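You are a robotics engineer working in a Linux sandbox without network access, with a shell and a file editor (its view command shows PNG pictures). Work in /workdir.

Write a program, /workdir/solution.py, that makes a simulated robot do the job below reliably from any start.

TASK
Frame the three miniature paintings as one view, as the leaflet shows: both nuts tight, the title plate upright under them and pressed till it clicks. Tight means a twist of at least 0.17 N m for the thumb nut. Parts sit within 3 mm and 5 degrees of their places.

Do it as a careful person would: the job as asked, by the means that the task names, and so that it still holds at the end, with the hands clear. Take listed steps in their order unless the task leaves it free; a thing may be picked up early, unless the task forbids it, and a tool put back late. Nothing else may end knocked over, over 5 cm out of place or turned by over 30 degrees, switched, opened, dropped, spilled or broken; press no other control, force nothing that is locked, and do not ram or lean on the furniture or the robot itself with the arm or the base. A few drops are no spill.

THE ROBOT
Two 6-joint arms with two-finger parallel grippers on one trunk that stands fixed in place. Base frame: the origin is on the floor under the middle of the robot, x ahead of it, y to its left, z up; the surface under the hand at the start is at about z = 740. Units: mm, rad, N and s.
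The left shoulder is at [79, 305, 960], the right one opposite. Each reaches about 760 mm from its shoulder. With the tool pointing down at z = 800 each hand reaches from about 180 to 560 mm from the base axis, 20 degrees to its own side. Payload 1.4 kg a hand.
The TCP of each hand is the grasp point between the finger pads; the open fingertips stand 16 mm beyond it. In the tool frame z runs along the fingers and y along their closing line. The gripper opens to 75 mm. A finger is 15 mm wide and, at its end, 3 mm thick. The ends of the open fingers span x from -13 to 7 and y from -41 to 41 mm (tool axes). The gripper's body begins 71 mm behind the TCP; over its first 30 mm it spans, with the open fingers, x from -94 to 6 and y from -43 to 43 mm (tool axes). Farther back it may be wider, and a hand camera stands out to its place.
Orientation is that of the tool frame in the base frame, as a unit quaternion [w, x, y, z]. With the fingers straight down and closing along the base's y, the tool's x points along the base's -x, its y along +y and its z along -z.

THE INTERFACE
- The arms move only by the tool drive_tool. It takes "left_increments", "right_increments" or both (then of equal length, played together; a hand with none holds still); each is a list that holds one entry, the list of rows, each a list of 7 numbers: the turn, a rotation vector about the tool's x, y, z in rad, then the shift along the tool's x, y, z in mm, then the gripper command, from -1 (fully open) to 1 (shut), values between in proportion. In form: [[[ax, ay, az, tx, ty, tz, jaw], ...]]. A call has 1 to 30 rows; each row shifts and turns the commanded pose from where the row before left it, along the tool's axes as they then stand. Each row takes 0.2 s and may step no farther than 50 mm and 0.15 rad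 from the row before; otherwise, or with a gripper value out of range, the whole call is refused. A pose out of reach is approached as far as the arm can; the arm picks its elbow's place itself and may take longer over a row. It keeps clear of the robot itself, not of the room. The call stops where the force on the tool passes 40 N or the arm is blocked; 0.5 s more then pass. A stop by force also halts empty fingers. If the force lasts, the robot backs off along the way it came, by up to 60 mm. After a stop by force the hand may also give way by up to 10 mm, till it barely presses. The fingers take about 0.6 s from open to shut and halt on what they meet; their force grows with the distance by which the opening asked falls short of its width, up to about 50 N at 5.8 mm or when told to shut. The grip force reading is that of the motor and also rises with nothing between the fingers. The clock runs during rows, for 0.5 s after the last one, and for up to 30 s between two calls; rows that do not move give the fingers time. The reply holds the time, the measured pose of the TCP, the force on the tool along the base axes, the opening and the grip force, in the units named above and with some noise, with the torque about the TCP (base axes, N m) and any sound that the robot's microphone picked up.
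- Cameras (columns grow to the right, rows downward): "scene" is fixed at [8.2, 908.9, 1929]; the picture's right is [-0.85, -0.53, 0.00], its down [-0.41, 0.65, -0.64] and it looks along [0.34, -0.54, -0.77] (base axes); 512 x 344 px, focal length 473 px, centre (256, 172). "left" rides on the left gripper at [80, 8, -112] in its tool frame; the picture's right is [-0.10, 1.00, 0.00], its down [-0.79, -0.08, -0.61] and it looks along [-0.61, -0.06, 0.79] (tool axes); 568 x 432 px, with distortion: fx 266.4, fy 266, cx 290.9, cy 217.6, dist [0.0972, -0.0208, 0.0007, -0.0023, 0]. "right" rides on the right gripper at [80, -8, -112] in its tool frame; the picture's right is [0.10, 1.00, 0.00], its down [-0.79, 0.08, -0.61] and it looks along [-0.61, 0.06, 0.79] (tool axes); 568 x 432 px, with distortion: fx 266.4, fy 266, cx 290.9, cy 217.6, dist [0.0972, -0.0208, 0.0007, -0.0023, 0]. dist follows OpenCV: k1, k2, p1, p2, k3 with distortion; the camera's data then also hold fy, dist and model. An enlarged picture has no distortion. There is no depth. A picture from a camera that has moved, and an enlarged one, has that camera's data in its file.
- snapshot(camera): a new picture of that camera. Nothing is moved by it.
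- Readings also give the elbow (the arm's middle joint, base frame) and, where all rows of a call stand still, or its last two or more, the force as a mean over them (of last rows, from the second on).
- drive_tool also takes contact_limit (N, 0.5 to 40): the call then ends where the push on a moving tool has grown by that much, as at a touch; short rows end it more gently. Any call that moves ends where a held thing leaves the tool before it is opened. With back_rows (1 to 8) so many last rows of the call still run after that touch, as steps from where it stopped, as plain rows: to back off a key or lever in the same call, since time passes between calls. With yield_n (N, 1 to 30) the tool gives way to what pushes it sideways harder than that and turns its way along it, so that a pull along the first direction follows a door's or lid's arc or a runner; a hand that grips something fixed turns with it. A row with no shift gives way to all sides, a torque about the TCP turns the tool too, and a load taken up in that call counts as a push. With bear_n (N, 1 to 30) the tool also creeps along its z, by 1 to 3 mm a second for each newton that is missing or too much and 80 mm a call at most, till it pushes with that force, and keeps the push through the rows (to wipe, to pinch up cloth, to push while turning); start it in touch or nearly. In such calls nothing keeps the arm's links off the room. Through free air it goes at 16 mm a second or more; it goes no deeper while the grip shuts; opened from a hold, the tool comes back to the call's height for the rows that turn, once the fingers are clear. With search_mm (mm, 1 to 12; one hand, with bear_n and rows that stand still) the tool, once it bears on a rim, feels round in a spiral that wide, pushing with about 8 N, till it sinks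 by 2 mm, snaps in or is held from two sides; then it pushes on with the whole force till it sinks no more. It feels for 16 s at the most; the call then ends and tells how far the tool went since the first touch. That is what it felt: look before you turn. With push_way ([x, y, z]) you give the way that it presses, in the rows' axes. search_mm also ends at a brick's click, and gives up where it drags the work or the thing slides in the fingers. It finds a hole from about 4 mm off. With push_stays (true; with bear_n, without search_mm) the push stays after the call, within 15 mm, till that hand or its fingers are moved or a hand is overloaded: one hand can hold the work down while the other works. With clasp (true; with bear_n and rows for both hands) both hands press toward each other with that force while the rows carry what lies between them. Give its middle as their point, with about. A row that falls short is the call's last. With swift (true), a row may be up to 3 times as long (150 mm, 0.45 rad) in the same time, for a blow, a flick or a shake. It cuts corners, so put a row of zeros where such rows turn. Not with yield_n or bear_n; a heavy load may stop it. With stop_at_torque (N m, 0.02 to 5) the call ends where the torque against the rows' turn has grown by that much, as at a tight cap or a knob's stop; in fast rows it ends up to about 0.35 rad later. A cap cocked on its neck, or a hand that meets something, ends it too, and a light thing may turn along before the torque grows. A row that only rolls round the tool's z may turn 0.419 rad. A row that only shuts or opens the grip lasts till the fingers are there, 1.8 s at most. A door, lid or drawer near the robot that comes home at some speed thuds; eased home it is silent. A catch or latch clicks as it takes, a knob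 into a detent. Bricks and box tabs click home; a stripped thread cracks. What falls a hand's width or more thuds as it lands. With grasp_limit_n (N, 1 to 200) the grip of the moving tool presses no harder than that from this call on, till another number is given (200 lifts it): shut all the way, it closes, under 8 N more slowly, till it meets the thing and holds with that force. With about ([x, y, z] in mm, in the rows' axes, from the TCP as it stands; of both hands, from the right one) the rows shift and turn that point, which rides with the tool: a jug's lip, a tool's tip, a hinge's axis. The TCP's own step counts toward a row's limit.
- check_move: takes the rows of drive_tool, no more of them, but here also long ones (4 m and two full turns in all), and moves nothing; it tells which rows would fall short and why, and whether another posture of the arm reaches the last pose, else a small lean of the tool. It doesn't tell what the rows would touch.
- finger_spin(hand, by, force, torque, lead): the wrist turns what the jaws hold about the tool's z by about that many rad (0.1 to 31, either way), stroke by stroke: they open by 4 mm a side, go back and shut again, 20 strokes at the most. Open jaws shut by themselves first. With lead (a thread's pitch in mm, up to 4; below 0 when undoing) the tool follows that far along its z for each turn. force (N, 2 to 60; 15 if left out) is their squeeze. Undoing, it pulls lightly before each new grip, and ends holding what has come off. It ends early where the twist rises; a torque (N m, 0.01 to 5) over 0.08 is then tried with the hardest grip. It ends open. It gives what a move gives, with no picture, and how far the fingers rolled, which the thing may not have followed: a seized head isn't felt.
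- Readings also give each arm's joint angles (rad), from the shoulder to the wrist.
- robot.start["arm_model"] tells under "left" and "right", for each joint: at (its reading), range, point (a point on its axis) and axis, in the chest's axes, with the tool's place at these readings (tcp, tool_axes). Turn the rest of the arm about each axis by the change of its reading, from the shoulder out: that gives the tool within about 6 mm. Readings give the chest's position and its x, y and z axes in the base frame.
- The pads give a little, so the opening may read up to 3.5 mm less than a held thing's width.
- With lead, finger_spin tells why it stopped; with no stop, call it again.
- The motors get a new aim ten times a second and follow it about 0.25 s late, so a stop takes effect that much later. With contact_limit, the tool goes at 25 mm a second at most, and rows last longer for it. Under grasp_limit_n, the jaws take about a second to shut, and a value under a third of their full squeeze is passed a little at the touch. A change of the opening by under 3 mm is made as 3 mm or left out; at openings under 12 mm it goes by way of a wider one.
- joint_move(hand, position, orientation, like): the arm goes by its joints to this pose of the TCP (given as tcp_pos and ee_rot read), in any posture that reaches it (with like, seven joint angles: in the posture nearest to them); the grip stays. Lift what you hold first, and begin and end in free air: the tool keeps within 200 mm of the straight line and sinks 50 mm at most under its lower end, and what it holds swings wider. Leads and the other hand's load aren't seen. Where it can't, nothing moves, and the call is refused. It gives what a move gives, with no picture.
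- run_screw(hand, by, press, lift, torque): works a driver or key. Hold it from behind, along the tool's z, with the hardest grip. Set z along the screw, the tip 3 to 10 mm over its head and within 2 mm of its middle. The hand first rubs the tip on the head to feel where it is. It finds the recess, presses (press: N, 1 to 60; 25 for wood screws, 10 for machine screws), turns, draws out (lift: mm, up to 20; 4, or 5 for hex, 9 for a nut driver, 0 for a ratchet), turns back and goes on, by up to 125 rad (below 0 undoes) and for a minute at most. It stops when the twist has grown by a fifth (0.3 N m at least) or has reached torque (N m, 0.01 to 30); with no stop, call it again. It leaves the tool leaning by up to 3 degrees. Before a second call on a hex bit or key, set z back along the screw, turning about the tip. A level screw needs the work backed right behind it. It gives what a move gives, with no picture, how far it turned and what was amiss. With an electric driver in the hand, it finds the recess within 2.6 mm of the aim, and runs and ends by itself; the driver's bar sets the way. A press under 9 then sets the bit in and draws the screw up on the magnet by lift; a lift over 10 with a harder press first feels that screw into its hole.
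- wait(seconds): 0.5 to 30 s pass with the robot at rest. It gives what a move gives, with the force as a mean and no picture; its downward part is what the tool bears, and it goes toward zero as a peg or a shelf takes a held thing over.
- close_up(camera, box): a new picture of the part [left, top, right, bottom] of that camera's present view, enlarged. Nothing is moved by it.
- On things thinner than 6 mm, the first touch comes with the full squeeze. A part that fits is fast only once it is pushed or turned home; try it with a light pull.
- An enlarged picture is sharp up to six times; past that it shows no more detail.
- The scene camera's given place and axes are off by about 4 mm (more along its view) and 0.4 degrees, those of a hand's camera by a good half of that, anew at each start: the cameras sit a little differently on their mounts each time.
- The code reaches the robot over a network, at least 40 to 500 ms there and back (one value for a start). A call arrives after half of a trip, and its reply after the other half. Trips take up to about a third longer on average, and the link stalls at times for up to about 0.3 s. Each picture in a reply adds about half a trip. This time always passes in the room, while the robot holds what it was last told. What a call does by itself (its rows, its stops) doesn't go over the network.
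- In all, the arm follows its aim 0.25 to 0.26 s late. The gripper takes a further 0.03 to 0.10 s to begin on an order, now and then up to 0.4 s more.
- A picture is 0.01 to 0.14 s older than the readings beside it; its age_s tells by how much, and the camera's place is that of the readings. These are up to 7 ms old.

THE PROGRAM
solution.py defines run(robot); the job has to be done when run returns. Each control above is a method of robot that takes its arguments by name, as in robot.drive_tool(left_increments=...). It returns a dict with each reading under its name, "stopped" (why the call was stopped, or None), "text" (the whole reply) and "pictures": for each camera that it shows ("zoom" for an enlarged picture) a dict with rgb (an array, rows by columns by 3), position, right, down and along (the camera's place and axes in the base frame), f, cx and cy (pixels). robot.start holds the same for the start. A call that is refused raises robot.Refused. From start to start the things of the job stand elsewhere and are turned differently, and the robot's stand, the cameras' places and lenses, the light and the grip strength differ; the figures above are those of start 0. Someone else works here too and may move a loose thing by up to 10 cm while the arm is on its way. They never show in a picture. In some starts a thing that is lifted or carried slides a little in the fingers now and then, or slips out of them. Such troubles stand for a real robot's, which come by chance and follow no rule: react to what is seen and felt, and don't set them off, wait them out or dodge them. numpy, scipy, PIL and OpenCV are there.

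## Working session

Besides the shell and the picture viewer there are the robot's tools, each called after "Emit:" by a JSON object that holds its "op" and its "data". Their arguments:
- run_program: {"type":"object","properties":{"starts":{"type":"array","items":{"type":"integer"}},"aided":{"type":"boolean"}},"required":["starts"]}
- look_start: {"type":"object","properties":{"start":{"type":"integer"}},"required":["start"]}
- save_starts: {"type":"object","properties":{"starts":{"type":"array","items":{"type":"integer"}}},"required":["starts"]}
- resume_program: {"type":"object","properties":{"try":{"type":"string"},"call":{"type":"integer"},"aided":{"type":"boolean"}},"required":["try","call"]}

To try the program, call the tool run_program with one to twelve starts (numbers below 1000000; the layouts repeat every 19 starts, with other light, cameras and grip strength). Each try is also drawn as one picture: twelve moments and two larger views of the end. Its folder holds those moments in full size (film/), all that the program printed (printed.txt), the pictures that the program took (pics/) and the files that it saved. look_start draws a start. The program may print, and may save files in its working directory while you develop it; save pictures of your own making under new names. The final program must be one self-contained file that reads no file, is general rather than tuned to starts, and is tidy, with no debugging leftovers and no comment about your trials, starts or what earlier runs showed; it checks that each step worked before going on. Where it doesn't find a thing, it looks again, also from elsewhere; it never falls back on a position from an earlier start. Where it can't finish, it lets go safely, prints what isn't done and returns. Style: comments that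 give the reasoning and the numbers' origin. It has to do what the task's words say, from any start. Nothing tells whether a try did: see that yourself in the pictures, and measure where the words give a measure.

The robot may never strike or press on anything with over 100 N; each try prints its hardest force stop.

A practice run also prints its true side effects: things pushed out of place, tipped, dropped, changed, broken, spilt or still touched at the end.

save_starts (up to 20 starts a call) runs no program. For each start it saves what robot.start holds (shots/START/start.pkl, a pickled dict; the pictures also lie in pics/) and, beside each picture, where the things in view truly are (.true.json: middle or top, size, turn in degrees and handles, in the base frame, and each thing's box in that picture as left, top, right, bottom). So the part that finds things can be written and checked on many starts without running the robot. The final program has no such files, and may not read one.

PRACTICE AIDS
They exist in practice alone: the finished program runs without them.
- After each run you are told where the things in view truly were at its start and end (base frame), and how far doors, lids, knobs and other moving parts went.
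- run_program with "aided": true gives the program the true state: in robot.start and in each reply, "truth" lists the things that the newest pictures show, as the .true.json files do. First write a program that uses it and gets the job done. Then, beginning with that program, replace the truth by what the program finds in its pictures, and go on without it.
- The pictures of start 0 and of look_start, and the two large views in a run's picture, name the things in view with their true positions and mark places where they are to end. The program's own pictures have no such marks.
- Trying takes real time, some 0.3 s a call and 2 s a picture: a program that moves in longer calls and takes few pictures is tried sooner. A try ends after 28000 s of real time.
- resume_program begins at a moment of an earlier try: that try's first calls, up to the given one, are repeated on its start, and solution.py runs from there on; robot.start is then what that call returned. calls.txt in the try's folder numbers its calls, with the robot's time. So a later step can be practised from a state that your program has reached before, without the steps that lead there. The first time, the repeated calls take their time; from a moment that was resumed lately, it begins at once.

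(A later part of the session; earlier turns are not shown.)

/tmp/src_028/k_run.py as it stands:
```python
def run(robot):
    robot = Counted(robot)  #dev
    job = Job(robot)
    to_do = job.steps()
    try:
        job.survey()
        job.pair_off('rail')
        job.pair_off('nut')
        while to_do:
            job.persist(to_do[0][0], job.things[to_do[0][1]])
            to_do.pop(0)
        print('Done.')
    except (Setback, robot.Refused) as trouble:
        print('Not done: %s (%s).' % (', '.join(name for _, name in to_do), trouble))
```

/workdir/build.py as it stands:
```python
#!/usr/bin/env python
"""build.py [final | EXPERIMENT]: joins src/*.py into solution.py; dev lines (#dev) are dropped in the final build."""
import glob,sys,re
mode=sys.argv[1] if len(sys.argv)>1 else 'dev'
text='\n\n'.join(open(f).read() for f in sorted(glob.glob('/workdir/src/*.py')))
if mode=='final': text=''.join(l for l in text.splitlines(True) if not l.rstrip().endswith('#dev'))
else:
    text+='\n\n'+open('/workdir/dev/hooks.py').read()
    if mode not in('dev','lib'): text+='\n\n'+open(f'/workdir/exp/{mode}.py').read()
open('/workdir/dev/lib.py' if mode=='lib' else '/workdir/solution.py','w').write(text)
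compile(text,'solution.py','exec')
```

```bash
cd /workdir && cat src/i_bench.py src/k_run.py
```

```text
# ---------------------------------------------------------------------------------------------
# The bench: what is known of it, how the arms get about on it and how they look at it.

class Setback(Exception):
    """A step did not come out as meant; it may be tried again."""


# Survey poses, from an arm's foot: bearing (degrees, outward), distance, height, lean (degrees).
# At that height the hand passes over the parts, and at that distance it stays short of the leaflet.
PARK = (55, 240, 20, -5)
SURVEY = [(40, 420, 0, 22), (8, 420, 0, 22), (-25, 420, 0, 22), (-55, 400, 0, 15), (-50, 250, 20, -5), (0, 250, 20, -5)]
SECOND_SURVEY = [(60, 400, 0, 15), (25, 340, 20, 25), (-10, 440, 0, 30), (-40, 440, 0, 30), (-70, 340, 20, 15), (-25, 280, 20, 5)]


class Bench:
    def __init__(self, robot):
        self.arms = [Arm(robot, name) for name in ('left', 'right')]
        self.things = all_things()
        self.leaflet = self.rest = None  # their poses; the rest counts on its own once the plate is off it
        self.setbacks, self.trouble = 0, None  # how many there were, and the last one until it is put right

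    def bodies(self, *but):
        """All that is known to stand or lie on the table, but for these things."""
        fixed = [(shape, T) for shape, T in ((BOARD, HERE), (LEAFLET, self.leaflet), (REST, self.rest)) if T is not None]
        return fixed + [(t.shape, t.pose) for t in self.things.values() if t.pose is not None and t not in but]

    def obstacles(self, *but):
        arm = self.arms[0]
        return self.bodies(*but) + [(SHELF, arm.base @ inv(arm.foot))]

    # ----- getting about

    @staticmethod
    def station(arm, bearing, distance, height, lean):
        return arm.base @ turn(2, bearing * DEG * arm.outward) @ shift(distance, 0, height) @ turn(1, -lean * DEG) @ DOWN

    def park(self, arm):
        if not arm.parked:
            self.go(arm, self.station(arm, *PARK))
            arm.parked = True

    def go(self, arm, goal, jaw=None):
        arm.jaw = arm.jaw if jaw is None else jaw
        path = route(arm, goal, self.obstacles(*(arm.load or ())[:1]))
        if path is None:
            raise Setback('no free way for the %s arm' % arm.name)
        arm.bias = np.zeros(6)
        trouble = arm.follow(path, 32 if arm.load else 46, rest=1)
        if trouble:
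            raise Setback('the %s arm was stopped: %s' % (arm.name, trouble))

    def travel(self, arm, goal, jaw=None):
        """One arm works at a time; the other waits out of its way."""
        self.park(self.arms[arm is self.arms[0]])
        self.go(arm, goal, jaw)

    # ----- the first look round

    def sweep(self, arm, stations):
        """Pictures from these stations. After each setback they lie a little elsewhere, and so does the glare."""
        views = []
        for bearing, *rest in stations:
            self.travel(arm, self.station(arm, bearing + 8 * np.sin(GOLDEN_ANGLE * self.setbacks), *rest), 75)
            views.append(arm.snapshot())
        return views

    def sight_board(self, arm, view, wide):
        """Fits the board in a view and lets the arm's model learn from it."""
        tool, others = arm.tool_at(arm.place(view).q), self.bodies()[1:]
        zoom = view.f / arm.lens.f
        starts = search(view, BOARD, HERE, planar(24, 3, np.arange(-6, 7, 2) * DEG), blur=3 * zoom) if wide else [HERE]
        reaches = np.geomspace(20 * zoom, 3, 5).round()
        fit = max((refine([view], BOARD, HERE, [15] * 3 + [0.07] * 3, others, tool, start, reaches) for start in starts),
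                  key=lambda f: f.support, default=Fit(HERE))
        show_fit(fit, 'board')  #dev
        say('sight', '%.2f %d' % (fit.score, fit.support), pp(fit.pose))  #dev
        if fit.score > 0.35 and fit.support > 40:
            arm.learn(view, fit, tool)

    def find_board(self, arm, views):
        """Sets the arm's frame by the board."""
        table, stand, errors = TableMap([arm.place(v) for v in views], (50, 0), (550, 300), 8), arm.stand, arm.errors.copy()
        for score, T in table.match(table.share('card', 'wood'), table.share('table'), (342, 170), np.arange(-24, 25, 4) * DEG, 3):
            arm.stand, arm.errors, arm.sightings = inv(T) @ stand, errors.copy(), []
            for view in best_views([arm.place(v) for v in views], BOARD, HERE, 5):
                self.sight_board(arm, view, len(arm.sightings) < 2)
            say('board %.2f' % score, len(arm.sightings), pp(arm.foot @ inv(arm.base)))  #dev
            if len(arm.sightings) >= 2 and np.sort(arm.misfit)[1] < 5:
                return True
        arm.stand, arm.errors, arm.sightings = stand, errors, []
        return False

    def board_views(self, arm):
        """Close views of the board. With the hand rolled far both ways, they tell the wrist's errors apart."""
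        near_end = np.clip(arm.base[0, 3] / 2, -90, 90)
        points = np.stack(grid(near_end + np.arange(-90, 91, 30), np.arange(-80, 81, 40), [BOARD_TOP]), -1)
        for rolls in (-70, -90), (-20, 0, 20), (70, 90):
            pose = vantage(arm, points, self.obstacles(), rolls)
            if pose is not None:
                self.travel(arm, arm.within_reach(shift(z=max((90 if arm.sightings else 120) - pose[2, 3], 0)) @ pose))
                yield arm.close_up(points, 1.5)

    def survey(self):
        """Finds the board with each hand's camera, then the leaflet, then the parts."""
        views, self.things, self.leaflet = {}, all_things(), None
        for arm in self.arms:
            arm.forget()
        for arm in self.arms:
            views[arm] = self.sweep(arm, SURVEY)
            arm.table_green = np.median([table_chroma(view)[0] for view in views[arm]])
            if not arm.fit_fingers(arm.close_up(apply(arm.pose, np.concatenate(finger_hulls(75)[::3])), masked=False)):
                arm.fit_fingers(arm.view(views[arm][1].picture, masked=False))
            self.park(arm)
        found = [arm for arm in self.arms if self.find_board(arm, views[arm])]
        for arm in self.arms:
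            if not found:
                views[arm] += self.sweep(arm, SECOND_SURVEY)
                found = [arm] * self.find_board(arm, views[arm])
        if not found:
            raise Setback('the board was not found')
        for arm in self.arms:
            if arm not in found:
                arm.stand = found[0].base @ inv(found[0].foot) @ arm.foot
        self.leaflet = find_leaflet([arm.place(v) for arm in found for v in views[arm]])
        if self.leaflet is None:
            raise Setback('the leaflet was not found')
        for arm in self.arms[::-1]:
            for view in self.board_views(arm):
                views[arm].append(view)
                if arm in found:
                    self.sight_board(arm, view, True)
            if arm not in found and not self.find_board(arm, views[arm]):
                raise Setback('the %s camera did not find the board' % arm.name)
            say('misfit', arm.misfit)  #dev
        views = [arm.place(v) for arm in self.arms for v in views[arm]]
        self.leaflet = refine(views, LEAFLET, self.leaflet, [6, 6, 0.3, 0.003, 0.003, 0.02], gap=12).pose
        if self.find_parts(views) < 0.45:
            self.find_parts(views + [view for arm in self.arms for view in self.sweep(arm, SECOND_SURVEY)])
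        for kind in 'rail', 'nut':  # of two like parts, the one lying more to the left goes to the left
            left, right = self.things['left ' + kind], self.things['right ' + kind]
            if left.pose is not None and right.pose is not None and left.pose[0, 3] > right.pose[0, 3]:
                left.pose, right.pose = right.pose, left.pose

    # ----- finding the parts

    def find_parts(self, views):
        """Looks for all parts in a map made from these views. Returns the lowest of their scores."""
        for view in views:
            view.hide([apply(inv(view.arm.place(view).pose) @ self.leaflet, LEAFLET.solids[0].points)], 2)
        table, scores, things = TableMap(views), [], list(self.things.values())
        for thing in things:
            thing.pose = None
        # In the sun the yellow painting and the plate's rest look alike, so the surer of the two chooses first.
        things[2:4] = sorted(things[2:4], key=lambda thing: -locate(thing, views, table, self.bodies()).score)
        for thing in things:
            fit = locate(thing, views, table, self.bodies())
            scores.append(fit.score)
            say('find', thing.name, '%.2f' % fit.score, fit.pose is not None and pp(fit.pose))  #dev
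            if fit.score > 0.35:
                # Lettering cannot be read from afar; until it is, the plate is taken to face the robot.
                up = fit.pose[0, 0] if thing.grip is PLATE_GRIP else uprightness(views, thing, fit.pose)
                thing.pose = fit.pose @ HALF_TURN if up < 0 else fit.pose
        self.sort_long_rails(things, views)
        return min(scores)

    def sort_long_rails(self, sought, views):
        """The long rails differ by the label alone, so one may have been taken for the other."""
        rails = plain, marked = self.things['plain rail'], self.things['marked rail']
        fresh = [rail in sought and rail.pose is not None for rail in rails]
        contrast = [label_contrast(views, rail.pose) if new else np.nan for rail, new in zip(rails, fresh)]
        say('labels', np.array(contrast))  #dev
        if np.isfinite(contrast).all():
            if contrast[0] > contrast[1]:
                plain.pose, marked.pose = marked.pose, plain.pose
        elif not plain.placed and (contrast[0] > 0.2 or contrast[1] < 0.1):
            plain.pose, marked.pose = marked.pose if fresh[1] else None, plain.pose if fresh[0] else None

    def nearest_arm(self, place):
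        return min(self.arms, key=lambda arm: length(arm.base[:2, 3] - place[:2]))

    def look_round(self, around):
        """Pictures of a place, one by one, then sets of pictures of the whole table."""
        arm, last = self.nearest_arm(around), []
        points = np.stack(grid(*[c + np.arange(-120, 121, 40) for c in around[:2]], [10]), -1)
        for rolls in (0, -45, 45), (-90, -45), (45, 90):
            pose = vantage(arm, points, self.obstacles(), rolls, last)
            if pose is not None:
                self.travel(arm, pose, 75)
                last = [arm.snapshot()]
                yield last, (330, 330)
        for stations, arm in itertools.product((SURVEY, SECOND_SURVEY), (arm, self.arms[arm is self.arms[0]])):
            yield self.sweep(arm, stations), np.add((720, 470), abs(around[:2]))

    def examine(self, thing, T, eye):
        """Looks closely, from two sides, at what an eye saw at T. Returns the thing's fit there, and the views."""
        arm, others, views = self.nearest_arm(T[:3, 3]), self.bodies(thing), []
        pose = laid(thing.shape, shift(z=12) @ T @ shift(*-thing.shape.centre), others, eye)
        points = np.concatenate([apply(shift(*d) @ pose, skin(thing.shape)) for d in 16 * np.vstack([np.eye(3), -np.eye(3)[:2]])])
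        for _ in range(2):
            tool = vantage(arm, points, self.obstacles(thing) + [(thing.shape, shift(z=15) @ pose)], unlike=views)
            if tool is not None:
                self.travel(arm, tool, 75)
                views.append(arm.close_up(points))
        note_examine(thing, views, T, eye, others)  #dev
        fit = how_it_lies(thing, views, T, eye, others)
        show_lie(thing, fit)  #dev
        return fit, views

    def seek(self, thing, around):
        """Looks for a thing that is not where it was thought, and sees how it lies."""
        thing.pose, thing.last_seen, thing.just_found = None, around, True
        if thing.shape is PLATE:
            thing.grip, thing.size, thing.colours = END_GRIP, (48, 14), ('brass',)
        best, witnesses, tried = Fit(None), [], []
        for number, (views, reach) in enumerate(self.look_round(around)):
            # A find counts by its colours and by its edges, each 0.7 if all is well. In poor light neither is.
            enough = max(0.5 - 0.04 * number, 0.3)
            for score, T in likely_places(thing, views, self.bodies(), around, reach)[:3]:
                say('likely %.2f' % score, pp(T))  #dev
                if best.score < enough < np.sqrt(0.7 * score) and all(length((T - other)[:2, 3]) > 15 for other in tried):
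                    tried.append(T)
                    eye = min((view.pose[:3, 3] for view in views), key=lambda eye: length(eye - T[:3, 3]))
                    fit, close = self.examine(thing, T, eye)
                    fit.score = np.sqrt(fit.score * score)
                    if fit.score > best.score:
                        best, witnesses = fit, close
            if best.score >= enough:
                thing.pose = best.pose
                if tilt(thing.pose) < 0.4:
                    self.sort_long_rails([thing], witnesses)
                if thing.pose is not None:
                    return
                best = Fit(None)
        raise Setback('the %s was not found' % thing.name)

    def look(self, arm, thing, slack):
        """Fits a thing, which should be near the fingers, in a close picture."""
        spots = apply(thing.pose, skin(thing.shape))
        spots = spots[length(spots - apply(arm.pose, (0, 0, 30))) < 130]
        if not len(spots):
            return Fit(thing.pose), None
        view = arm.close_up(np.concatenate([spots + d for d in np.vstack([np.eye(3)[:2], -np.eye(3)[:2]]) * (slack + 2)]))
        fit = fit_near(view, thing.shape, thing.pose, self.bodies(thing), slack, [8, 8, 3, 0.01, 0.01, 0.15], level_frame(thing.pose))
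        if fit.outlines:
            # One picture tells little of distance: bright rims blur, which puts things 0.8 mm too low on
            # average and 3 mm in harsh light. So most of a small difference in height is not believed.
            middle = fit.outlines[0].points.mean(0)
            off = apply(fit.pose, middle)[2] - apply(thing.pose, middle)[2] + 0.8
            fit.pose = slid(fit.pose, view.pose[:3, 3], apply(fit.pose, middle), 0.8 - np.clip(0.7 * off, -2.5, 2.5))
        show_fit(fit, thing.name)  #dev
        say('look', thing.name, '%.2f %d' % (fit.score, fit.support), pp(inv(thing.pose) @ fit.pose))  #dev
        return fit, view
def run(robot):
    robot = Counted(robot)  #dev
    job = Job(robot)
    to_do = job.steps()
    trouble = job.persist(job.survey)
    while to_do and not trouble:
        step, name = to_do[0]
        trouble = job.persist(step, job.things[name])
        to_do = to_do if trouble else to_do[1:]
    if job.persist(job.withdraw):
        print('The hands could not be taken clear.')
    print('Not done: %s (%s).' % (', '.join(name for _, name in to_do), trouble) if to_do else 'Done.')
```

```bash
cd /workdir && sed -n 1,290p src/j_job.py
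```

```text
# ---------------------------------------------------------------------------------------------
# The job.

CARRY = STUD_TOP + 14  # the height of a load's underside on its way: over the studs, and no more
IN_HAND = np.array([3, 3, 0.8, 0.02, 0.03, 0.12])  # how far a load may be off in the pads' plane, across it, and in turn
# The twist to be read on a tight nut: 0.17 N m is asked, friction reads as 0.1, and the reading scatters by 0.06.
TIGHT = 0.4


class Job(Bench):

    # ----- moving a thing over the table

    def approach(self, arm, thing, grasp, opening):
        """Hovers over a thing and takes its pose anew. False if it does not lie as was thought."""
        lowest = apply(thing.pose @ grasp, hand_points(opening)[0])[:, 2].min()
        height = apply(thing.pose, thing.shape.corners)[:, 2].max() + 22 - lowest
        thing.failures.append((arm, thing.pose @ grasp))  # until the hand has got there
        self.travel(arm, arm.within_reach(shift(z=height) @ thing.pose @ grasp), opening)
        fit, view = self.look(arm, thing, 9)
        fresh, thing.just_found = thing.just_found, False
        if fit.score > 0.2 or not fresh:  # else this is a poor place to look from
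            thing.failures.pop()
        # Not all of a long rail is in view, so one that has been moved at all may have been moved far.
        moved = thing.grip is LONG_GRIP and length(((fit.pose - thing.pose) @ grasp @ PAD)[:2, 3]) > 5
        if fit.score <= (0.2 if fresh else 0.3) or (moved and not fresh):
            self.seek(thing, thing.pose[:3, 3])
            return False
        inverted = uprightness([view], thing, fit.pose) < -0.1
        thing.pose = fit.pose @ HALF_TURN if inverted else fit.pose
        return not inverted

    def drag(self, thing, move):
        arm, way = move.arm, (move.to - thing.pose)[:3, 3]
        say('DRAG', thing.name, arm.name, '%.1f' % move.cost, way)  #dev
        if not self.approach(arm, thing, move.grasp, 0):
            return
        hook = thing.pose @ move.grasp
        arm.arrive(shift(z=14) @ hook, (2, 4), tries=3)
        # The arm gives 6 mm to the newton out there. A shallow hook needs 3 N to hold, a deep one less.
        depth = apply(thing.pose, thing.shape.high)[2] - apply(hook, hand_points(0)[0])[:, 2].min()
        hook = shift(z=-np.clip(26 - 1.5 * depth, 10, 22)) @ hook
        arm.glide(hook, shift(*(way + 8 * unit(way))) @ hook, speed=8)
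        arm.glide(shift(z=70) @ arm.target, speed=25)
        self.seek(thing, thing.pose[:3, 3] + way)

    @staticmethod
    def holds(arm):
        """The pads give, so the opening reads up to 3.5 mm less than the width; a rail on its side is 2 mm narrower."""
        return arm.load is not None and arm.jaw < 1 and -6 < arm.opening - arm.load[0].grip.width < 4

    def check_hold(self, arm):
        if not self.holds(arm):
            raise Setback('the %s slipped out' % arm.load[0].name)

    def pick(self, thing, move):
        """Takes a thing up. False if it does not lie as was thought."""
        arm = move.arm
        if not self.approach(arm, thing, move.grasp, thing.grip.open):
            return False
        pose = shift(z=-0.7 * min(thing.misses, 3)) @ thing.pose @ move.grasp
        square = squared(thing, move.grasp)
        arm.arrive(shift(*thing.shape.high[2] * way_up(thing.pose @ square)) @ pose, (1.8, 2), tries=3)
        arm.glide(pose, speed=6)
        aside, up = arm.miss(pose, [PAD[:3, 3]])
        height = 1.0 if thing.grip in PLATE_GRIPS else 1.6  # the plate is but 4 mm thick
        if abs(up[0]) > height or aside > 3:
            arm.arrive(pose, (2.5, height))
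        arm.grip(0, grasp_limit_n=200)
        # The fingers centre the thing and square it; along and up, it sits as the hand came to rest.
        off = apply(inv(thing.pose) @ arm.pose @ PAD, (0, 0, 0)) - apply(move.grasp @ PAD, (0, 0, 0))
        slanted = shift(*(off - square[:3, 1] * (off @ square[:3, 1]))) @ move.grasp
        arm.taken = squared(thing, slanted), slanted
        arm.load = thing, arm.taken[0]
        say('gripped', thing.name, arm.opening, off)  #dev
        if not self.holds(arm):
            arm.load = None
            thing.misses += 1
            thing.failures.append((arm, pose))
            if thing.misses % 2 == 0:  # it may not lie as it seems; the plate may have been knocked off its rest
                if thing.shape is PLATE_ON_REST and thing.misses > 2:
                    thing.shape, self.rest = PLATE, thing.pose
                thing.pose, thing.last_seen = None, thing.pose[:3, 3]
            raise Setback('the fingers missed the %s' % thing.name)
        thing.misses = 0
        if thing.shape is PLATE_ON_REST:
            thing.shape, self.rest = PLATE, thing.pose
        under = apply(thing.pose, thing.shape.points)[:, 2].min()
        arm.glide(shift(z=25) @ pose, arm.within_reach(shift(z=max(CARRY - under, 30)) @ pose), speed=20)
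        self.check_hold(arm)
        self.inspect(arm)
        return True

    def carry(self, arm, pose):
        self.travel(arm, arm.within_reach(pose @ arm.load[1]))
        self.check_hold(arm)

    def release(self, arm, rise):
        thing, grasp = arm.load
        thing.pose, arm.load = arm.pose @ inv(grasp), None
        if abs(arm.pose[2, 1]) > 0.5:  # the hand lies on its side, and draws its lower finger out from under the thing
            arm.grip(arm.opening + 8)
            arm.glide(shift(*30 * way_up(arm.pose)) @ arm.pose, speed=5)
        else:
            arm.grip(thing.grip.open)
        arm.glide(shift(z=20) @ arm.pose, arm.within_reach(shift(z=rise) @ arm.pose), speed=15)

    def set_down(self, arm, pose):
        """Sets the load on the table. One that is left to fall over has to be looked at anew."""
        thing, grasp = arm.load
        self.carry(arm, shift(z=45) @ pose)
        arm.arrive(shift(z=10) @ pose @ grasp, (3, 3), tries=2)
        arm.glide(shift(z=-4) @ pose @ grasp, speed=5)
        arm.relax()
        self.check_hold(arm)
        self.release(arm, 45)
        thing.last_seen = thing.pose[:3, 3]
        steady = abs(tilt(pose) - thing.grip.lays[0] * DEG) < DEG
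        thing.pose = shift(z=pose[2, 3] - thing.pose[2, 3]) @ level_frame(thing.pose) @ inv(level_frame(pose)) @ pose if steady else None

    def set_aside(self, arm):
        """Lays the load on the table, where it can be looked at and taken anew."""
        thing, grasp = arm.load
        thing.pose = arm.pose @ inv(grasp)
        move = plan(self.arms, thing, self.obstacles(thing), arm)
        if move.arm is None:
            raise Setback('no room to lay the %s down' % thing.name)
        self.set_down(arm, move.to)
        thing.pose = None

    def bring(self, arm, goal):
        """Carries the load over its place. Returns the pose in which to put it in, as it lies in the fingers."""
        thing, grasp = arm.load
        if thing.shape is not NUT:
            cost, goals = endings(arm, thing, grasp[None], self.obstacles(thing))
            goal = goals[0] if np.isfinite(cost[0]) else goal
        if arm.room(goal @ grasp) < 0 and thing.grip is not PLATE_GRIP:
            raise Setback('the %s lies badly in the fingers' % thing.name)
        self.carry(arm, shift(z=max(thing.grip.entry + 14, CARRY - 12 - goal[2, 3])) @ goal)
        return goal

    def fetch(self, thing):
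        """Gets a thing into a hand that can put it in, over its place. Returns the arm and the pose to put it in."""
        for arm in filter(self.holds, self.arms):  # left from a setback
            if thing.grip is PLATE_GRIP:  # it would topple if it were set down
                return arm, self.bring(arm, thing.goal)
            self.set_aside(arm)
        for _ in range(12):
            if thing.pose is None:
                self.seek(thing, thing.last_seen)
            thing.pose, bodies = levelled(thing.pose), self.obstacles(thing)
            move = plan(self.arms, thing, bodies)
            say('PLAN', thing.name, move.arm and (move.arm.name, move.final, '%.1f' % move.cost, pp(move.grasp), pp(move.to)))  #dev
            # Drawing the plate near would take its rest along, so that is the last resort.
            awkward = move.taking > (1e9 if thing.grip is PLATE_GRIP else 3.5) and abs(thing.pose[2, 3]) + tilt(thing.pose) < 1e-6
            pull = plan_drag(self.arms, thing, bodies) if awkward else Move()
            if pull.cost < move.taking:
                self.drag(thing, pull)
            elif move.arm is None:
                around, thing.pose = thing.pose[:3, 3], None
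                thing.last_seen = around
                raise Setback('the %s cannot be gripped where it lies' % thing.name)
            elif self.pick(thing, move):
                if move.final:
                    return move.arm, self.bring(move.arm, move.to)
                self.set_down(move.arm, move.to)
        raise Setback('the %s could not be brought within reach' % thing.name)

    # ----- seeing where the load is

    def sight(self, arm):
        """A picture whose camera is placed by the frame as far as it is built."""
        view, placed = arm.snapshot(), [t for t in self.things.values() if t.placed]
        if arm.load:
            arm.load[0].pose = arm.pose @ inv(arm.load[1])
        frame = Shape(BOARD.solids + [Solid(apply(t.pose, s.points), s.paint) for t in placed for s in t.shape.solids])
        fits = [refine([view], frame, HERE, [2.5] * 3 + [0.01] * 3, self.bodies(*placed)[1:], arm.pose, reaches=reaches, gap=5)
                for reaches in ((9, 6, 4, 3), (4, 3))]
        # The arm's model is good to a few mm, so a fit that is far from it has taken one edge for another.
        moved = [length(((fit.pose - HERE) @ arm.pose)[:3, 3]) for fit in fits]
        fit, moved = max(zip(fits, moved), key=lambda v: v[0].support * np.exp(-(v[1] / 12) ** 2))
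        show_fit(fit, 'board')  #dev
        say('board %.2f %d' % (fit.score, fit.support), pp(inv(arm.pose) @ fit.pose @ arm.pose), [int(f.support) for f in fits])  #dev
        if fit.score > 0.3 and fit.support > 25 and moved < 7:
            arm.learn(view, fit, arm.pose)
            view.pose = inv(fit.pose) @ view.pose
        view.tool = view.pose @ inv(arm.camera_in_tool())
        return view

    def inspect(self, arm):
        """Sees how the load lies in the fingers: as it was taken, or else as it has slid since."""
        thing, grasp = arm.load
        spots = apply(inv(grasp), skin(thing.shape))
        spots = spots[length(spots) < 100]
        view = arm.close_up(apply(arm.pose, np.vstack([spots + 6, spots - 6])))
        tool, others, small = arm.pose, self.bodies(thing), thing.grip in SMALL
        pivot = tool @ PAD @ turn(0, np.pi / 2)
        # A small part shows too little to tell its tilt, but the pads have squared it.
        # Held by its ends, the plate shows only parallel edges, which tell even less.
        spin = 0.02 if thing.grip is END_GRIP else 0.3
        guesses = [(arm.taken[0], 4, IN_HAND * ([1, 1, 0.5, 0.3, 0.3, spin] if small else 1))]
        canted = abs(arm.taken[0] - arm.taken[1])[:3, :3].max() > 0.05
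        guesses += [(arm.taken[1], 4, 3 * IN_HAND)] * int(canted) + [(grasp, 4, 3 * IN_HAND), (grasp, 14, 3 * IN_HAND)]
        fit, chosen = Fit(None), 0
        for k, (guess, slack, spread) in enumerate(guesses):
            other = fit_near(view, thing.shape, tool @ inv(guess), others, slack, spread, pivot)
            if other.support > (1.25 if small else 1.1) * fit.support:
                fit, chosen = other, k
            if fit.score > 0.7 and k >= canted:
                break
        show_fit(fit, 'held ' + thing.name)  #dev
        say('held %.2f %d' % (fit.score, fit.support), chosen, fit.pose is not None and pp(arm.taken[0] @ inv(tool) @ fit.pose))  #dev
        if fit.score < 0.2:
            raise Setback('the %s was not seen in the fingers' % thing.name)
        if thing.grip in PLATE_GRIPS and chosen == 0 and tilt(fit.pose) < 0.4:  # its distance is better known than seen
            seen, known = (apply(T, 20 * UP) for T in (fit.pose, tool @ inv(arm.taken[0])))
            fit.pose = slid(fit.pose, view.pose[:3, 3], seen, (known - seen)[2])
        arm.load = thing, inv(fit.pose) @ tool

    def measure(self, arm, goal):
        """Returns the pose, as the arm reckons it, at which the tool would have the load at its goal."""
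        self.check_hold(arm)
        self.inspect(arm)
        view = self.sight(arm)
        say('to goal', pp(inv(goal) @ view.tool @ inv(arm.load[1])))  #dev
        return arm.pose @ inv(view.tool) @ goal @ arm.load[1]

    def gauge(self, arm, goal):
        """Stands the plate on the rail, beside its holes. Its height is then known, and with that how deep
        it lies in the fingers; the camera looks aslant, so an error in that is one sideways, too."""
        plate = arm.load[0]
        stand = shift(7 * np.sign(arm.base[0, 3]), 0, plate.grip.entry) @ goal
        tool = self.measure(arm, stand)
        arm.arrive(shift(z=6) @ tool, (2, 3), tries=2)
        arm.glide(shift(z=-3) @ tool, speed=3)
        arm.push(shift(z=arm.height(tool)) @ tool, 2)
        self.check_hold(arm)
        self.inspect(arm)
        view = self.sight(arm)
        seen = view.tool @ inv(arm.load[1])
        rise = np.clip((apply(stand, 10 * UP) - apply(seen, 10 * UP))[2], -4, 4)
        grasp = inv(slid(seen, view.pose[:3, 3], apply(seen, 20 * UP), rise)) @ view.tool
        arm.load, arm.taken = (plate, grasp), (grasp, grasp)
        below = 16 - apply(grasp, np.concatenate(finger_hulls(arm.opening)[:2]))[:, 2].min()
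        say('gauge', '%.1f below %.1f' % (rise, below), pp(inv(stand) @ seen), truth_of('title'))  #dev
        arm.relax()
        if below > 3:  # the fingertips would meet the rail before the pins are half in
            self.release(arm, 40)
            raise Setback('the plate lay too deep in the fingers')
        arm.glide(shift(z=10) @ tool, speed=8)

    # ----- putting a thing in its place

    @staticmethod
    def guides(arm):
        """The points of the load that meet its guides, in the tool's frame."""
        return apply(inv(arm.load[1]), [(x, 0, 0) for x in arm.load[0].grip.guides])

    def line_up(self, arm, goal):
        """Brings the load to just over what guides it. Returns the tool's pose for the seat."""
        grip = arm.load[0].grip
        over, near = shift(z=grip.entry + 3), 1.3 if grip is PAINTING_GRIP else 0.9
        for look in range(4):
            seat = self.measure(arm, goal)
            aside, up = arm.miss(over @ seat, self.guides(arm))
            if look and aside < near + 0.25 * look and abs(up).max() < 3:
                break
            arm.arrive(over @ seat, (near, 1.8), self.guides(arm), 3)
        if arm.miss(over @ seat, self.guides(arm))[0] > 8:
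            arm.load[0].failures.append((arm, seat))
            raise Setback('the %s cannot be brought over its place' % arm.load[0].name)
        return seat

    @staticmethod
    def sink(arm, seat):
        """Lets the load down in steps, feeling for the way where it sticks. Returns the height that is left."""
        entry = arm.load[0].grip.entry
        reached = entry + 3
        while reached > 2.5:
            before, level = reached, max(reached - 9, 0)
            arm.glide(shift(z=level) @ seat, speed=3)
            reached = arm.height(seat)
            say('level %.1f' % level, apply(arm.pose, PAD[:3, 3]) - apply(seat, PAD[:3, 3]), force(arm))  #dev
            if reached > level + 2:  # once on its guides it cannot stray, so it is swayed harder
                arm.push(shift(z=reached - 1) @ seat, 2.5, sway=4 if reached > entry - 4 else 8)
                reached = arm.height(seat)
                say('swayed', apply(arm.pose, PAD[:3, 3]) - apply(seat, PAD[:3, 3]), force(arm))  #dev
            if reached > before - 3:
                return reached
        arm.push(seat, 3)
```

```bash
cd /workdir && sed -n 291,560p src/j_job.py
```

```text
        return arm.height(seat)

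    def lower(self, arm, goal):
        """Lowers the load onto its guides and down to its seat."""
        thing = arm.load[0]
        entry, each = thing.grip.entry, 3 if thing.grip in SMALL else 1
        # A long rail that is held tipped binds on its dowels; it slides home once it is let go.
        enough = entry - 7 if thing.grip is LONG_GRIP and tilt(goal) > 5 * DEG else min(entry / 2, 5)
        stale = True
        for attempt in range(4 * each):
            if stale or attempt % each == 0:
                if thing.grip in PLATE_GRIPS:
                    self.gauge(arm, goal)
                seat = aim = self.line_up(arm, goal)
            if attempt:  # the place may have been seen wrong, so further tries are spread round it
                aim = turn(2, GOLDEN_ANGLE * attempt)[:3, 0] * min(0.9 * attempt ** 0.5, 3)
                aim = shift(*aim) @ seat
                arm.arrive(shift(z=entry + 3) @ aim, (1, 1.8), self.guides(arm), 2)
            felt = self.sink(arm, aim)
            arm.relax()
            self.check_hold(arm)
            stale = felt < enough + 2
            say('felt %.1f' % felt, attempt, truth_on_board(thing))  #dev
            if stale:
                seen = self.measure(arm, goal)
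                ends = arm.miss(seen, self.guides(arm))[1]
                say('heights %.1f' % arm.height(seen), ends, truth_on_board(thing))  #dev
                if (felt + arm.height(seen)) / 2 < enough and np.ptp(ends) < 15:
                    return
            arm.glide(shift(z=entry + 6) @ aim, speed=8)
        thing.failures.append((arm, seat))
        raise Setback('the %s would not go on' % thing.name)

    def seated(self, arm, thing, rise=0.0):
        """Looks whether a thing that was let go lies in its place: that must explain the pictures about as well
        as any pose near it. If not, it is given the pose that does, or none."""
        goal, grip, views = shift(z=rise) @ thing.goal, thing.grip, []
        ends = np.array([(x, 0, 0) for x in grip.guides], float)
        for look in range(2):
            thing.pose, thing.last_seen = goal, goal[:3, 3]
            views.append(self.sight(arm))
            others, spin = self.bodies(thing), 1 / max(grip.guides[-1], 30)
            flat = refine(views, thing.shape, goal, [1.5, 1.5, 0.3, 0.003, 0.003, spin], others, reaches=(8, 5, 3))
            loose = [4, 4, 8, 0.1, 0.1, 4 * spin]
            starts = [flat.pose, shift(z=grip.entry) @ goal, fit_near(views[-1], thing.shape, goal, others, 10, loose).pose]
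            starts += [goal @ shift(z=grip.entry / 2) @ turn(1, k * grip.entry * spin / 2) for k in (-1, 1)]
            free = max((refine(views, thing.shape, goal, loose, others, start=s, reaches=(8, 5, 3)) for s in starts),
                       key=lambda f: f.support)
            share = flat.support / max(free.support, 1e-9)
            off, free_off = (length(apply(fit.pose, ends) - apply(goal, ends)).max() for fit in (flat, free))
            show_fit(flat, 'seated ' + thing.name)  #dev
            say('SEATED', thing.name, '%.2f %d share %.2f off %.1f' % (flat.score, flat.support, share, off), pp(inv(goal) @ flat.pose), pp(inv(goal) @ free.pose), truth_on_board(thing))  #dev
            # One picture cannot tell a thing that is too high from one that is too near, and a long rail fills two.
            if look or (share > 0.9 and flat.score > 0.45 and off < grip.play - 0.6 and grip is not LONG_GRIP):
                break
            points = apply(goal, skin(thing.shape))
            far = length(points - arm.pose[:3, 3])
            pose = vantage(arm, points[far >= np.median(far)] if grip is LONG_GRIP else points, self.obstacles(), unlike=views)
            if pose is None:
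                break
            self.travel(arm, pose, 75)
        say('upright', uprightness(views, thing, flat.pose))  #dev
        if uprightness(views, thing, flat.pose) < -0.25:
            thing.pose = None
            return False
        if (share > 0.8 or free_off < 3.5) and flat.score > 0.25 and off < grip.play:
            return True
        thing.pose = shift(z=max(goal[2, 3] - free.pose[2, 3], 0)) @ free.pose if free.score > 0.3 else None
        return False

    def dropped_in(self, thing):
        """Looks whether a thing that was lost over its place lies there."""
        if thing.pose is not None or length((thing.last_seen - thing.goal[:3, 3])[:2]) > 30:
            return False
        arm, around = self.nearest_arm(thing.goal[:3, 3]), thing.last_seen
        pose = vantage(arm, apply(thing.goal, skin(thing.shape)), self.obstacles())
        if pose is not None:
            self.travel(arm, pose, 75)
            if self.seated(arm, thing):
                return True
        thing.pose, thing.last_seen = None, around
        return False

    def put_in(self, thing):
        if not self.dropped_in(thing):
            arm, goal = self.fetch(thing)
            self.lower(arm, goal)
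            self.release(arm, 40)
            if not self.seated(arm, thing):
                thing.pose = None
                raise Setback('the %s does not lie right' % thing.name)
        thing.placed = True

    # ----- the nuts

    @staticmethod
    def twist_on(arm):
        """The clockwise twist on the hand (N m): the mean of the reading and of the roll joint's wind-up."""
        wound = (arm.q - inverse(inv(arm.foot) @ arm.aim)[0])[5] * STIFFNESS[5]
        return (arm.reply[arm.name + '_moment'][2] + wound) / 2

    def tighten(self, arm, axis, grasp, angle, limit):
        """Turns on in steps of 3 degrees, each some 0.05 N m. Returns the greatest twist."""
        arm.grip(0, grasp_limit_n=200)
        twists = [0.0]
        for angle in np.arange(angle + 3 * DEG, limit, 3 * DEG)[:12]:
            arm.steer(axis @ turn(2, -angle) @ grasp)
            twists.append(self.twist_on(arm))
            if twists[-1] > TIGHT or (len(twists) > 4 and twists[-1] < TIGHT / 2):
                break
        say('tighten', np.array(twists), arm.opening)  #dev
        return max(twists)

    def stroke(self, arm, nut, axis, grasp, span):
        """Turns the nut in the fingers clockwise. True once it is tight."""
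        angles = np.linspace(0, span, int(span / 0.25) + 2)[1:]
        stopped = arm.steer(axis @ turn(2, -angles) @ grasp, swift=True, stop_at_torque=0.12)
        angle = wrap(-heading(inv(axis) @ arm.pose @ inv(grasp)) - span / 2) + span / 2
        say('stroke %.0f %.2f' % (angle / DEG, self.twist_on(arm)), arm.opening, stopped, nut_truth())  #dev
        if not 20 < arm.opening < 27:
            raise Setback('the fingers came off the %s' % nut.name)
        nut.turned += angle
        return (stopped or self.twist_on(arm) > TIGHT / 2) and self.tighten(arm, axis, grasp, angle, span + 4 * DEG) > TIGHT

    def run_down(self, arm, nut):
        """Screws a nut on its stud down, stroke by stroke, until it is tight."""
        _, grasp, start, span = strokes(arm, nut, self.obstacles(nut))[0]
        over, first = shift(z=22), start @ grasp
        for _ in range(int(2 * np.pi * (THREAD / PITCH + 4) / span) + 3):
            # The hand goes back above the nut: it wanders by 5 mm on the way, and could catch on the rail.
            arm.grip(nut.grip.open)
            angle = wrap(-heading(inv(start) @ arm.pose @ inv(grasp)) - span / 2) + span / 2
            back = over @ start @ turn(2, -np.linspace(angle, 0, int(abs(angle) / 0.33) + 2)) @ grasp
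            arm.steer(np.concatenate([back[:1], back, shift(z=np.array([22, 14, 8, 4, 0])) @ first]), swift=True)
            aside, up = arm.miss(first, [PAD[:3, 3]])
            say('back', apply(arm.pose, PAD[:3, 3]) - apply(first, PAD[:3, 3]))  #dev
            if aside > 2.5 or abs(up[0]) > 2.5:
                arm.arrive(first, (2, 2))
            arm.grip(0, grasp_limit_n=35)
            if self.stroke(arm, nut, shift(z=-2) @ start, grasp, span):
                return
        raise Setback('the %s does not get tight' % nut.name)

    def start_thread(self, nut):
        """Sets a nut on its stud and gives it a first turn before letting go. Returns the arm."""
        arm, goal = self.fetch(nut)
        self.lower(arm, goal)
        span = min(strokes(arm, nut, self.obstacles(nut)), key=lambda way: abs(way[1][2, 0] - arm.taken[0][2, 0]))[3]
        arm.grip(0, grasp_limit_n=35)
        nut.pose, nut.turned, arm.load = nut.goal, 0.0, None
        self.stroke(arm, nut, shift(z=-5) @ goal, inv(goal) @ arm.pose, span)
        return arm

    def return_to(self, nut):
        """Goes back to a nut that was set on its stud. Returns the arm.
        Lifting one that is on would lift the board, so it is taken anew only if it is seen elsewhere."""
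        arm = min(self.arms, key=lambda a: (strokes(a, nut, self.obstacles(nut)) + [[np.inf]])[0][0])
        _, grasp, start, _ = strokes(arm, nut, self.obstacles(nut))[0]
        over = arm.within_reach(shift(z=35) @ start @ grasp)
        self.travel(arm, over, nut.grip.open)
        if not self.seated(arm, nut, max(THREAD - PITCH * nut.turned / (2 * np.pi), 0)):
            if nut.pose is None:
                self.seek(nut, nut.last_seen)
            if length((nut.pose - nut.goal)[:2, 3]) > 8:
                nut.turned = None
                return self.start_thread(nut)
        nut.pose = nut.goal
        self.travel(arm, over, nut.grip.open)
        return arm

    def screw_on(self, nut):
        arm = self.start_thread(nut) if nut.turned is None else self.return_to(nut)
        self.run_down(arm, nut)
        say('turns', nut.turned / 2 / np.pi, nut_truth())  #dev
        arm.relax()
        arm.grip(nut.grip.open)
        arm.glide(shift(z=20) @ arm.pose, arm.within_reach(shift(z=40) @ arm.pose), speed=15)
        if not self.seated(arm, nut):
            raise Setback('the %s does not lie right' % nut.name)
        nut.placed = True

    # ----- the plate

    def press(self, plate):
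        """Presses the plate home with the shut fingertips, harder each time, till it is heard to snap."""
        plate.grip = PLATE_GRIP
        G, cost = grasps(plate, True)
        tips = np.array([(x, 0, 16) for x in FINGER[0][1:3]])
        ends = apply(G, tips)
        # A leaning hand touches with one corner of its tips; that goes on the plate's middle,
        # which stands 1.3 mm proud until it has snapped.
        share = np.clip(0.5 + (ends[:, 0, 2] - ends[:, 1, 2]) / 3, 0, 1)[:, None]
        points = tips[0] + share * (tips[1] - tips[0])
        tools = plate.goal @ shift(*(21.3 * UP - ends[:, 0] - share * (ends[:, 1] - ends[:, 0])).T) @ G
        costs = np.array([cost + ease(arm, tools, 0, self.obstacles(plate)) + plate.grudge(arm, tools) for arm in self.arms])
        side, k = np.unravel_index(costs.argmin(), costs.shape)
        arm, tool, point = self.arms[side], tools[k], points[k]
        plate.failures.append((arm, tool))  # a second try is made in another way
        self.travel(arm, arm.within_reach(shift(z=25) @ tool), 0)
        self.sight(arm)
        arm.arrive(shift(z=5) @ tool, (1.2, 2), [point])
        arm.glide(shift(z=-3) @ tool, speed=3)
        heard = False
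        for force_n in 5, 10, 14, 18, 22, 26, 30:
            aside, up = arm.miss(tool, [point])
            # If it stands this high under a light push, its pins are not in their holes.
            if aside > 5 or (force_n == 10 and up[0] > 2.5) or arm.push(shift(z=up[0]) @ tool, force_n, point):
                break
            say('press', force_n, apply(arm.pose, point) - apply(tool, point), force(arm), truth_of('title'))  #dev
            if heard:  # that was one more, in case only one pin had gone home
                break
            heard = arm.heard_snap
        arm.relax()
        arm.glide(shift(z=20) @ arm.pose, arm.within_reach(shift(z=45) @ arm.pose), speed=15)
        arm.grip(plate.grip.open + 20)
        return arm

    def fit_plate(self, plate):
        if not plate.placed:
            for arm in self.arms:
                arm.heard_snap = False
            self.put_in(plate)
        arm = self.press(plate)
        if not any(a.heard_snap for a in self.arms):
            plate.placed = self.seated(arm, plate)
            plate.pose = plate.goal if plate.placed else None
            raise Setback('the plate did not click in')

    # ----- the whole

    def recover(self):
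        """Takes the hands up from what they touch. A load that is still held stays in the fingers."""
        for arm in self.arms:
            if not arm.parked:
                arm.relax()
                if arm.load and not self.holds(arm):
                    (thing, grasp), arm.load = arm.load, None
                    thing.pose, thing.last_seen = None, (arm.pose @ inv(grasp))[:3, 3]
                if not arm.load:
                    arm.grip(min(arm.opening + 12, 75))
                arm.glide(arm.within_reach(shift(z=max(CARRY + 25 - arm.pose[2, 3], 5)) @ arm.pose))

    def persist(self, step, *things):
        """Does a step, with new tries after a setback. Returns what stood in its way at last, or None."""
        for _ in range(7):
            try:
                if self.trouble:
                    self.recover()
                self.trouble = None
                return step(*things)
            except Exception as setback:  # a refused call, or a fit that breaks down on an odd picture, is one too
                say('SETBACK', setback, '' if isinstance(setback, Setback) else __import__('traceback').format_exc())  #dev
                save_state(self, 'setback')  #dev
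                print('Setback: %s.' % setback)
                self.trouble = setback
                self.setbacks += 1
        return self.trouble

    def withdraw(self):
        """Lays down whatever is still held, and takes both hands away."""
        for arm in filter(self.holds, self.arms):
            self.set_aside(arm)
        for arm in self.arms:
            self.park(arm)

    def steps(self):
        """The leaflet's steps, in its order."""
        names = 'yellow painting', 'blue painting', 'green painting', 'plain rail', 'marked rail', 'left rail', 'right rail'
        return [(self.put_in, name) for name in names] + [(self.screw_on, 'left nut'), (self.screw_on, 'right nut'), (self.fit_plate, 'plate')]
```

```bash
cd /workdir && export OMP_NUM_THREADS=1 OPENBLAS_NUM_THREADS=1 && ./build.py lib && cat /tmp/t3.py; cat dev/bf.py; ls runs/035_start74/state | tail -12; cat exp/all.py; cat exp/drop.py; nproc
```

```text
import sys,glob; sys.path.insert(0,'/workdir/dev')
from lib import *
import lib,os
os.chdir('/tmp')
class R: start=None
b=load_state(Job,R(),sorted(glob.glob('/workdir/runs/035_start74/state/*setback.pkl'))[0]); os.chdir('/workdir')
a=b.arms[0]; t,G=a.load; print(pp(a.pose),pp(a.pose@inv(G)),a.q/DEG,'leaflet',pp(b.leaflet),'base',pp(a.base))
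to=shift(60,-165,1.8+45)@turn(2,-140*DEG)@turn(1,-3*DEG); goal=a.within_reach(to@G); print(a.joints(goal)/DEG,a.room(goal)); bodies=b.obstacles(t)
arm=a
q = np.array([arm.q, arm.joints(goal)])
frames = arm.tool_at(np.linspace(*q, int(abs(q[1] - q[0]).max() / 0.06) + 3))
points, keep = hand_points(max(arm.opening, arm.jaw))
thing, grasp = arm.load
extra = apply(inv(grasp), skin(thing.shape))
points, keep = np.vstack([points, extra]), np.r_[keep, np.full(len(extra), 2.0)]
frames = frames @ inv(grasp)
frames[1:-1, :3, :3] = turn(2, heading(frames[1:-1]))[:, :3, :3]
frames[:, 2, 3] = np.linspace(frames[0, 2, 3], frames[-1, 2, 3], len(frames))
tools = frames[[0] * 6 + list(range(len(frames))) + [-1] * 6] @ grasp
share = np.r_[np.arange(6) / 6, np.ones(len(frames)), np.arange(6)[::-1] / 6][:, None]
inward = unit((arm.base[:3, 3] - tools[:, :3, 3]) * [1, 1, 0])
for lift, pull in sorted(itertools.product((0, 20, 45, 80, 130), (0, 40, 90, 150, 220)), key=lambda v: 2.5 * v[0] + v[1]):
    path = arm.joints(arm.within_reach(shift(*(share * (lift * UP + pull * inward)).T) @ tools))
    path[[0, -1]] = q
    places = apply(arm.tool_at(path), points)
    gap = clearance(places, keep, bodies); k=gap.argmin()
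    print(lift,pull,'%.1f'%gap.min(),k,len(gap),'%.2f'%abs(np.diff(path, axis=0)).max(),[i for i,B in enumerate(bodies) if clearance(places[k:k+1],keep,[B])[0]<0],pp(arm.tool_at(path[k])))
"offline finder benchmark: bf.py RUNGLOB [name filter] [numbers]"
import sys,glob,os,time; sys.path.insert(0,'/workdir/dev')
from lib import *
import lib
shapes={k:v for k,v in vars(lib).items() if isinstance(v,Shape)}; shapes.update({'P'+k:v for k,v in PAINTINGS.items()})
flt=sys.argv[2] if len(sys.argv)>2 else ''; nums=[int(x) for x in sys.argv[3].split(',')] if len(sys.argv)>3 else None
ims=[]
for d in sorted(glob.glob('/workdir/runs/'+sys.argv[1])):
    if not os.path.exists(d+'/exams.pkl'): continue
    run=os.path.basename(d); L,arms=replay(run); V={v['n']:v for v in L['views']}; f=open(d+'/exams.pkl','rb')
    while f.peek(1):
        e=pickle.load(f)
        if flt not in e['thing'] or (nums and e['n'] not in nums) or not e['views']: continue
        t=all_things()[e['thing']]; t.shape=shapes[e['shape']]
        if t.shape is PLATE: t.grip,t.size,t.colours=END_GRIP,(48,14),('brass',)
        views=[review(arms,V[n],True) for n in e['views']]; others=[(shapes[s],M) for s,M in e['others']]
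        DEV['tries']=[]; t0=time.time(); fit=how_it_lies(t,views,e['T'],e['eye'],others)
        if fit.pose is None: print(run,e['n'],'none'); continue
        print(run,e['n'],t.name,'%.2f %.0f'%(fit.score,fit.support),'tilt %.0f z %.0f'%(tilt(fit.pose)/DEG,fit.pose[2,3]),truth_near(t,fit.pose,e['truth'],e['board']),'|',' '.join('%.2f(%.0f)'%(w,tilt(f[0].pose)/DEG) for w,k,f in sorted(DEV['tries'],key=lambda v:-v[0])[:6]),'%.0fs'%(time.time()-t0),flush=True)
        ims+=[im for f_ in fit.fits for im in crops(f_,300,25)]
if ims: tile(ims,min(len(ims),6))
155_setback.pkl
157_setback.pkl
159_green_painting.pkl
159_setback.pkl
161_setback.pkl
163_setback.pkl
165_setback.pkl
167_setback.pkl
169_setback.pkl
171_setback.pkl
173_end.pkl
173_setback.pkl
def run(robot):
    b,resumed=begin(Job,robot)
    trouble=None
    try:
        if not resumed: trouble=b.persist(b.survey); save_state(b,'survey')
        elif any(a.load for a in b.arms) or 'setback' in open('/workdir/dev/resume.txt').read(): b.trouble='resumed'
        for step,n in b.steps():
            t=b.things[n]
            if trouble or (t.placed and n!='plate') or n in SKIP: continue
            say('=====',n); trouble=b.persist(step,t); save_state(b,n)
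        b.persist(b.withdraw)
        say('GAVE UP %s'%trouble if trouble else 'DONE'); print('GAVE UP %s'%trouble if trouble else 'Done.')
    finally: dump(); save_state(b,'end')
SKIP=()
START=int(os.getcwd().split('start')[-1].split('_')[0]) if 'start' in os.getcwd() else 0
RNG=np.random.default_rng(START)
def let_fall(b,thing,mode):
    "takes the thing as for the assembly and lets it fall somewhere"
    arm,goal=b.fetch(thing); G=arm.load[1]; B=b.obstacles(thing)
    where=RNG.choice(['board','table','thing'],p=[.4,.4,.2])
    for k in range(4000):
        if k==2000: where='table'
        if where=='board': xy=RNG.uniform([-170,-90],[170,60])
        elif where=='thing': xy=RNG.choice([T[:2,3] for s,T in b.bodies(thing)[2:]])+RNG.normal(0,20,2)
        else: xy=RNG.uniform([-380,-230],[380,40])
        a={0:RNG.normal(0,8),1:RNG.uniform(50,75),2:RNG.uniform(100,125)}[mode]*DEG*RNG.choice([-1,1])*(1-k/8000)
        T=shift(*xy)@turn(2,RNG.uniform(0,6.3))@tipped(thing,G,a); T=shift(z=CARRY-RNG.uniform(0,12))@T
        if arm.room(T@G)>15 and hand_clearance((T@G)[None],75,B)[0]>8 and clearance(apply(T,skin(thing.shape))[None],0,B)[0]>5 and (where!='table' or clearance(apply(level_frame(T)@shift(z=-CARRY),skin(thing.shape))[None],0,B,False)[0]>15): break
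    b.carry(arm,T); say('DROP',thing.name,mode,where,pp(T)); arm.grip(75); arm.robot.wait(seconds=1); b.trouble='dropped'
def take(b,thing):
    arm,goal=b.fetch(thing); b.measure(arm,goal); say('RECOVERED',thing.name,truth_on_board(thing))
def set_aside_all(b):
    for a in filter(b.holds,b.arms): b.set_aside(a)
def job(b,todo):
    for item in todo:
        name,*modes=item; t=b.things[name]; say('=====',name)
        for mode in modes:
            if mode=='put':
                if t.shape is NUT:
                    trouble=b.persist(b.start_thread,t)
                    for a in b.arms:
                        if not a.parked: a.relax(); a.grip(40); a.glide(shift(z=40)@a.pose)
                    t.placed=True; t.pose=shift(z=5)@t.goal
                else: trouble=b.persist(b.fit_plate if name=='plate' else b.put_in,t)
            elif mode=='take': trouble=b.persist(take,b,t) or b.persist(set_aside_all,b) or b.persist(b.seek,t,t.last_seen)
            else: trouble=b.persist(let_fall,b,t,mode); b.trouble='dropped'
            say('RESULT',name,mode,trouble or 'ok'); save_state(b,name)
            if trouble: return
def run(robot):
    b,resumed=begin(Job,robot)
    try:
        if not resumed: b.persist(b.survey); save_state(b,'survey')
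        elif any(a.load for a in b.arms): b.trouble='resumed'
        job(b,eval(open('/workdir/dev/todo.txt').read())[START])
        b.persist(b.withdraw)
    finally: dump(); save_state(b,'end')
1
```

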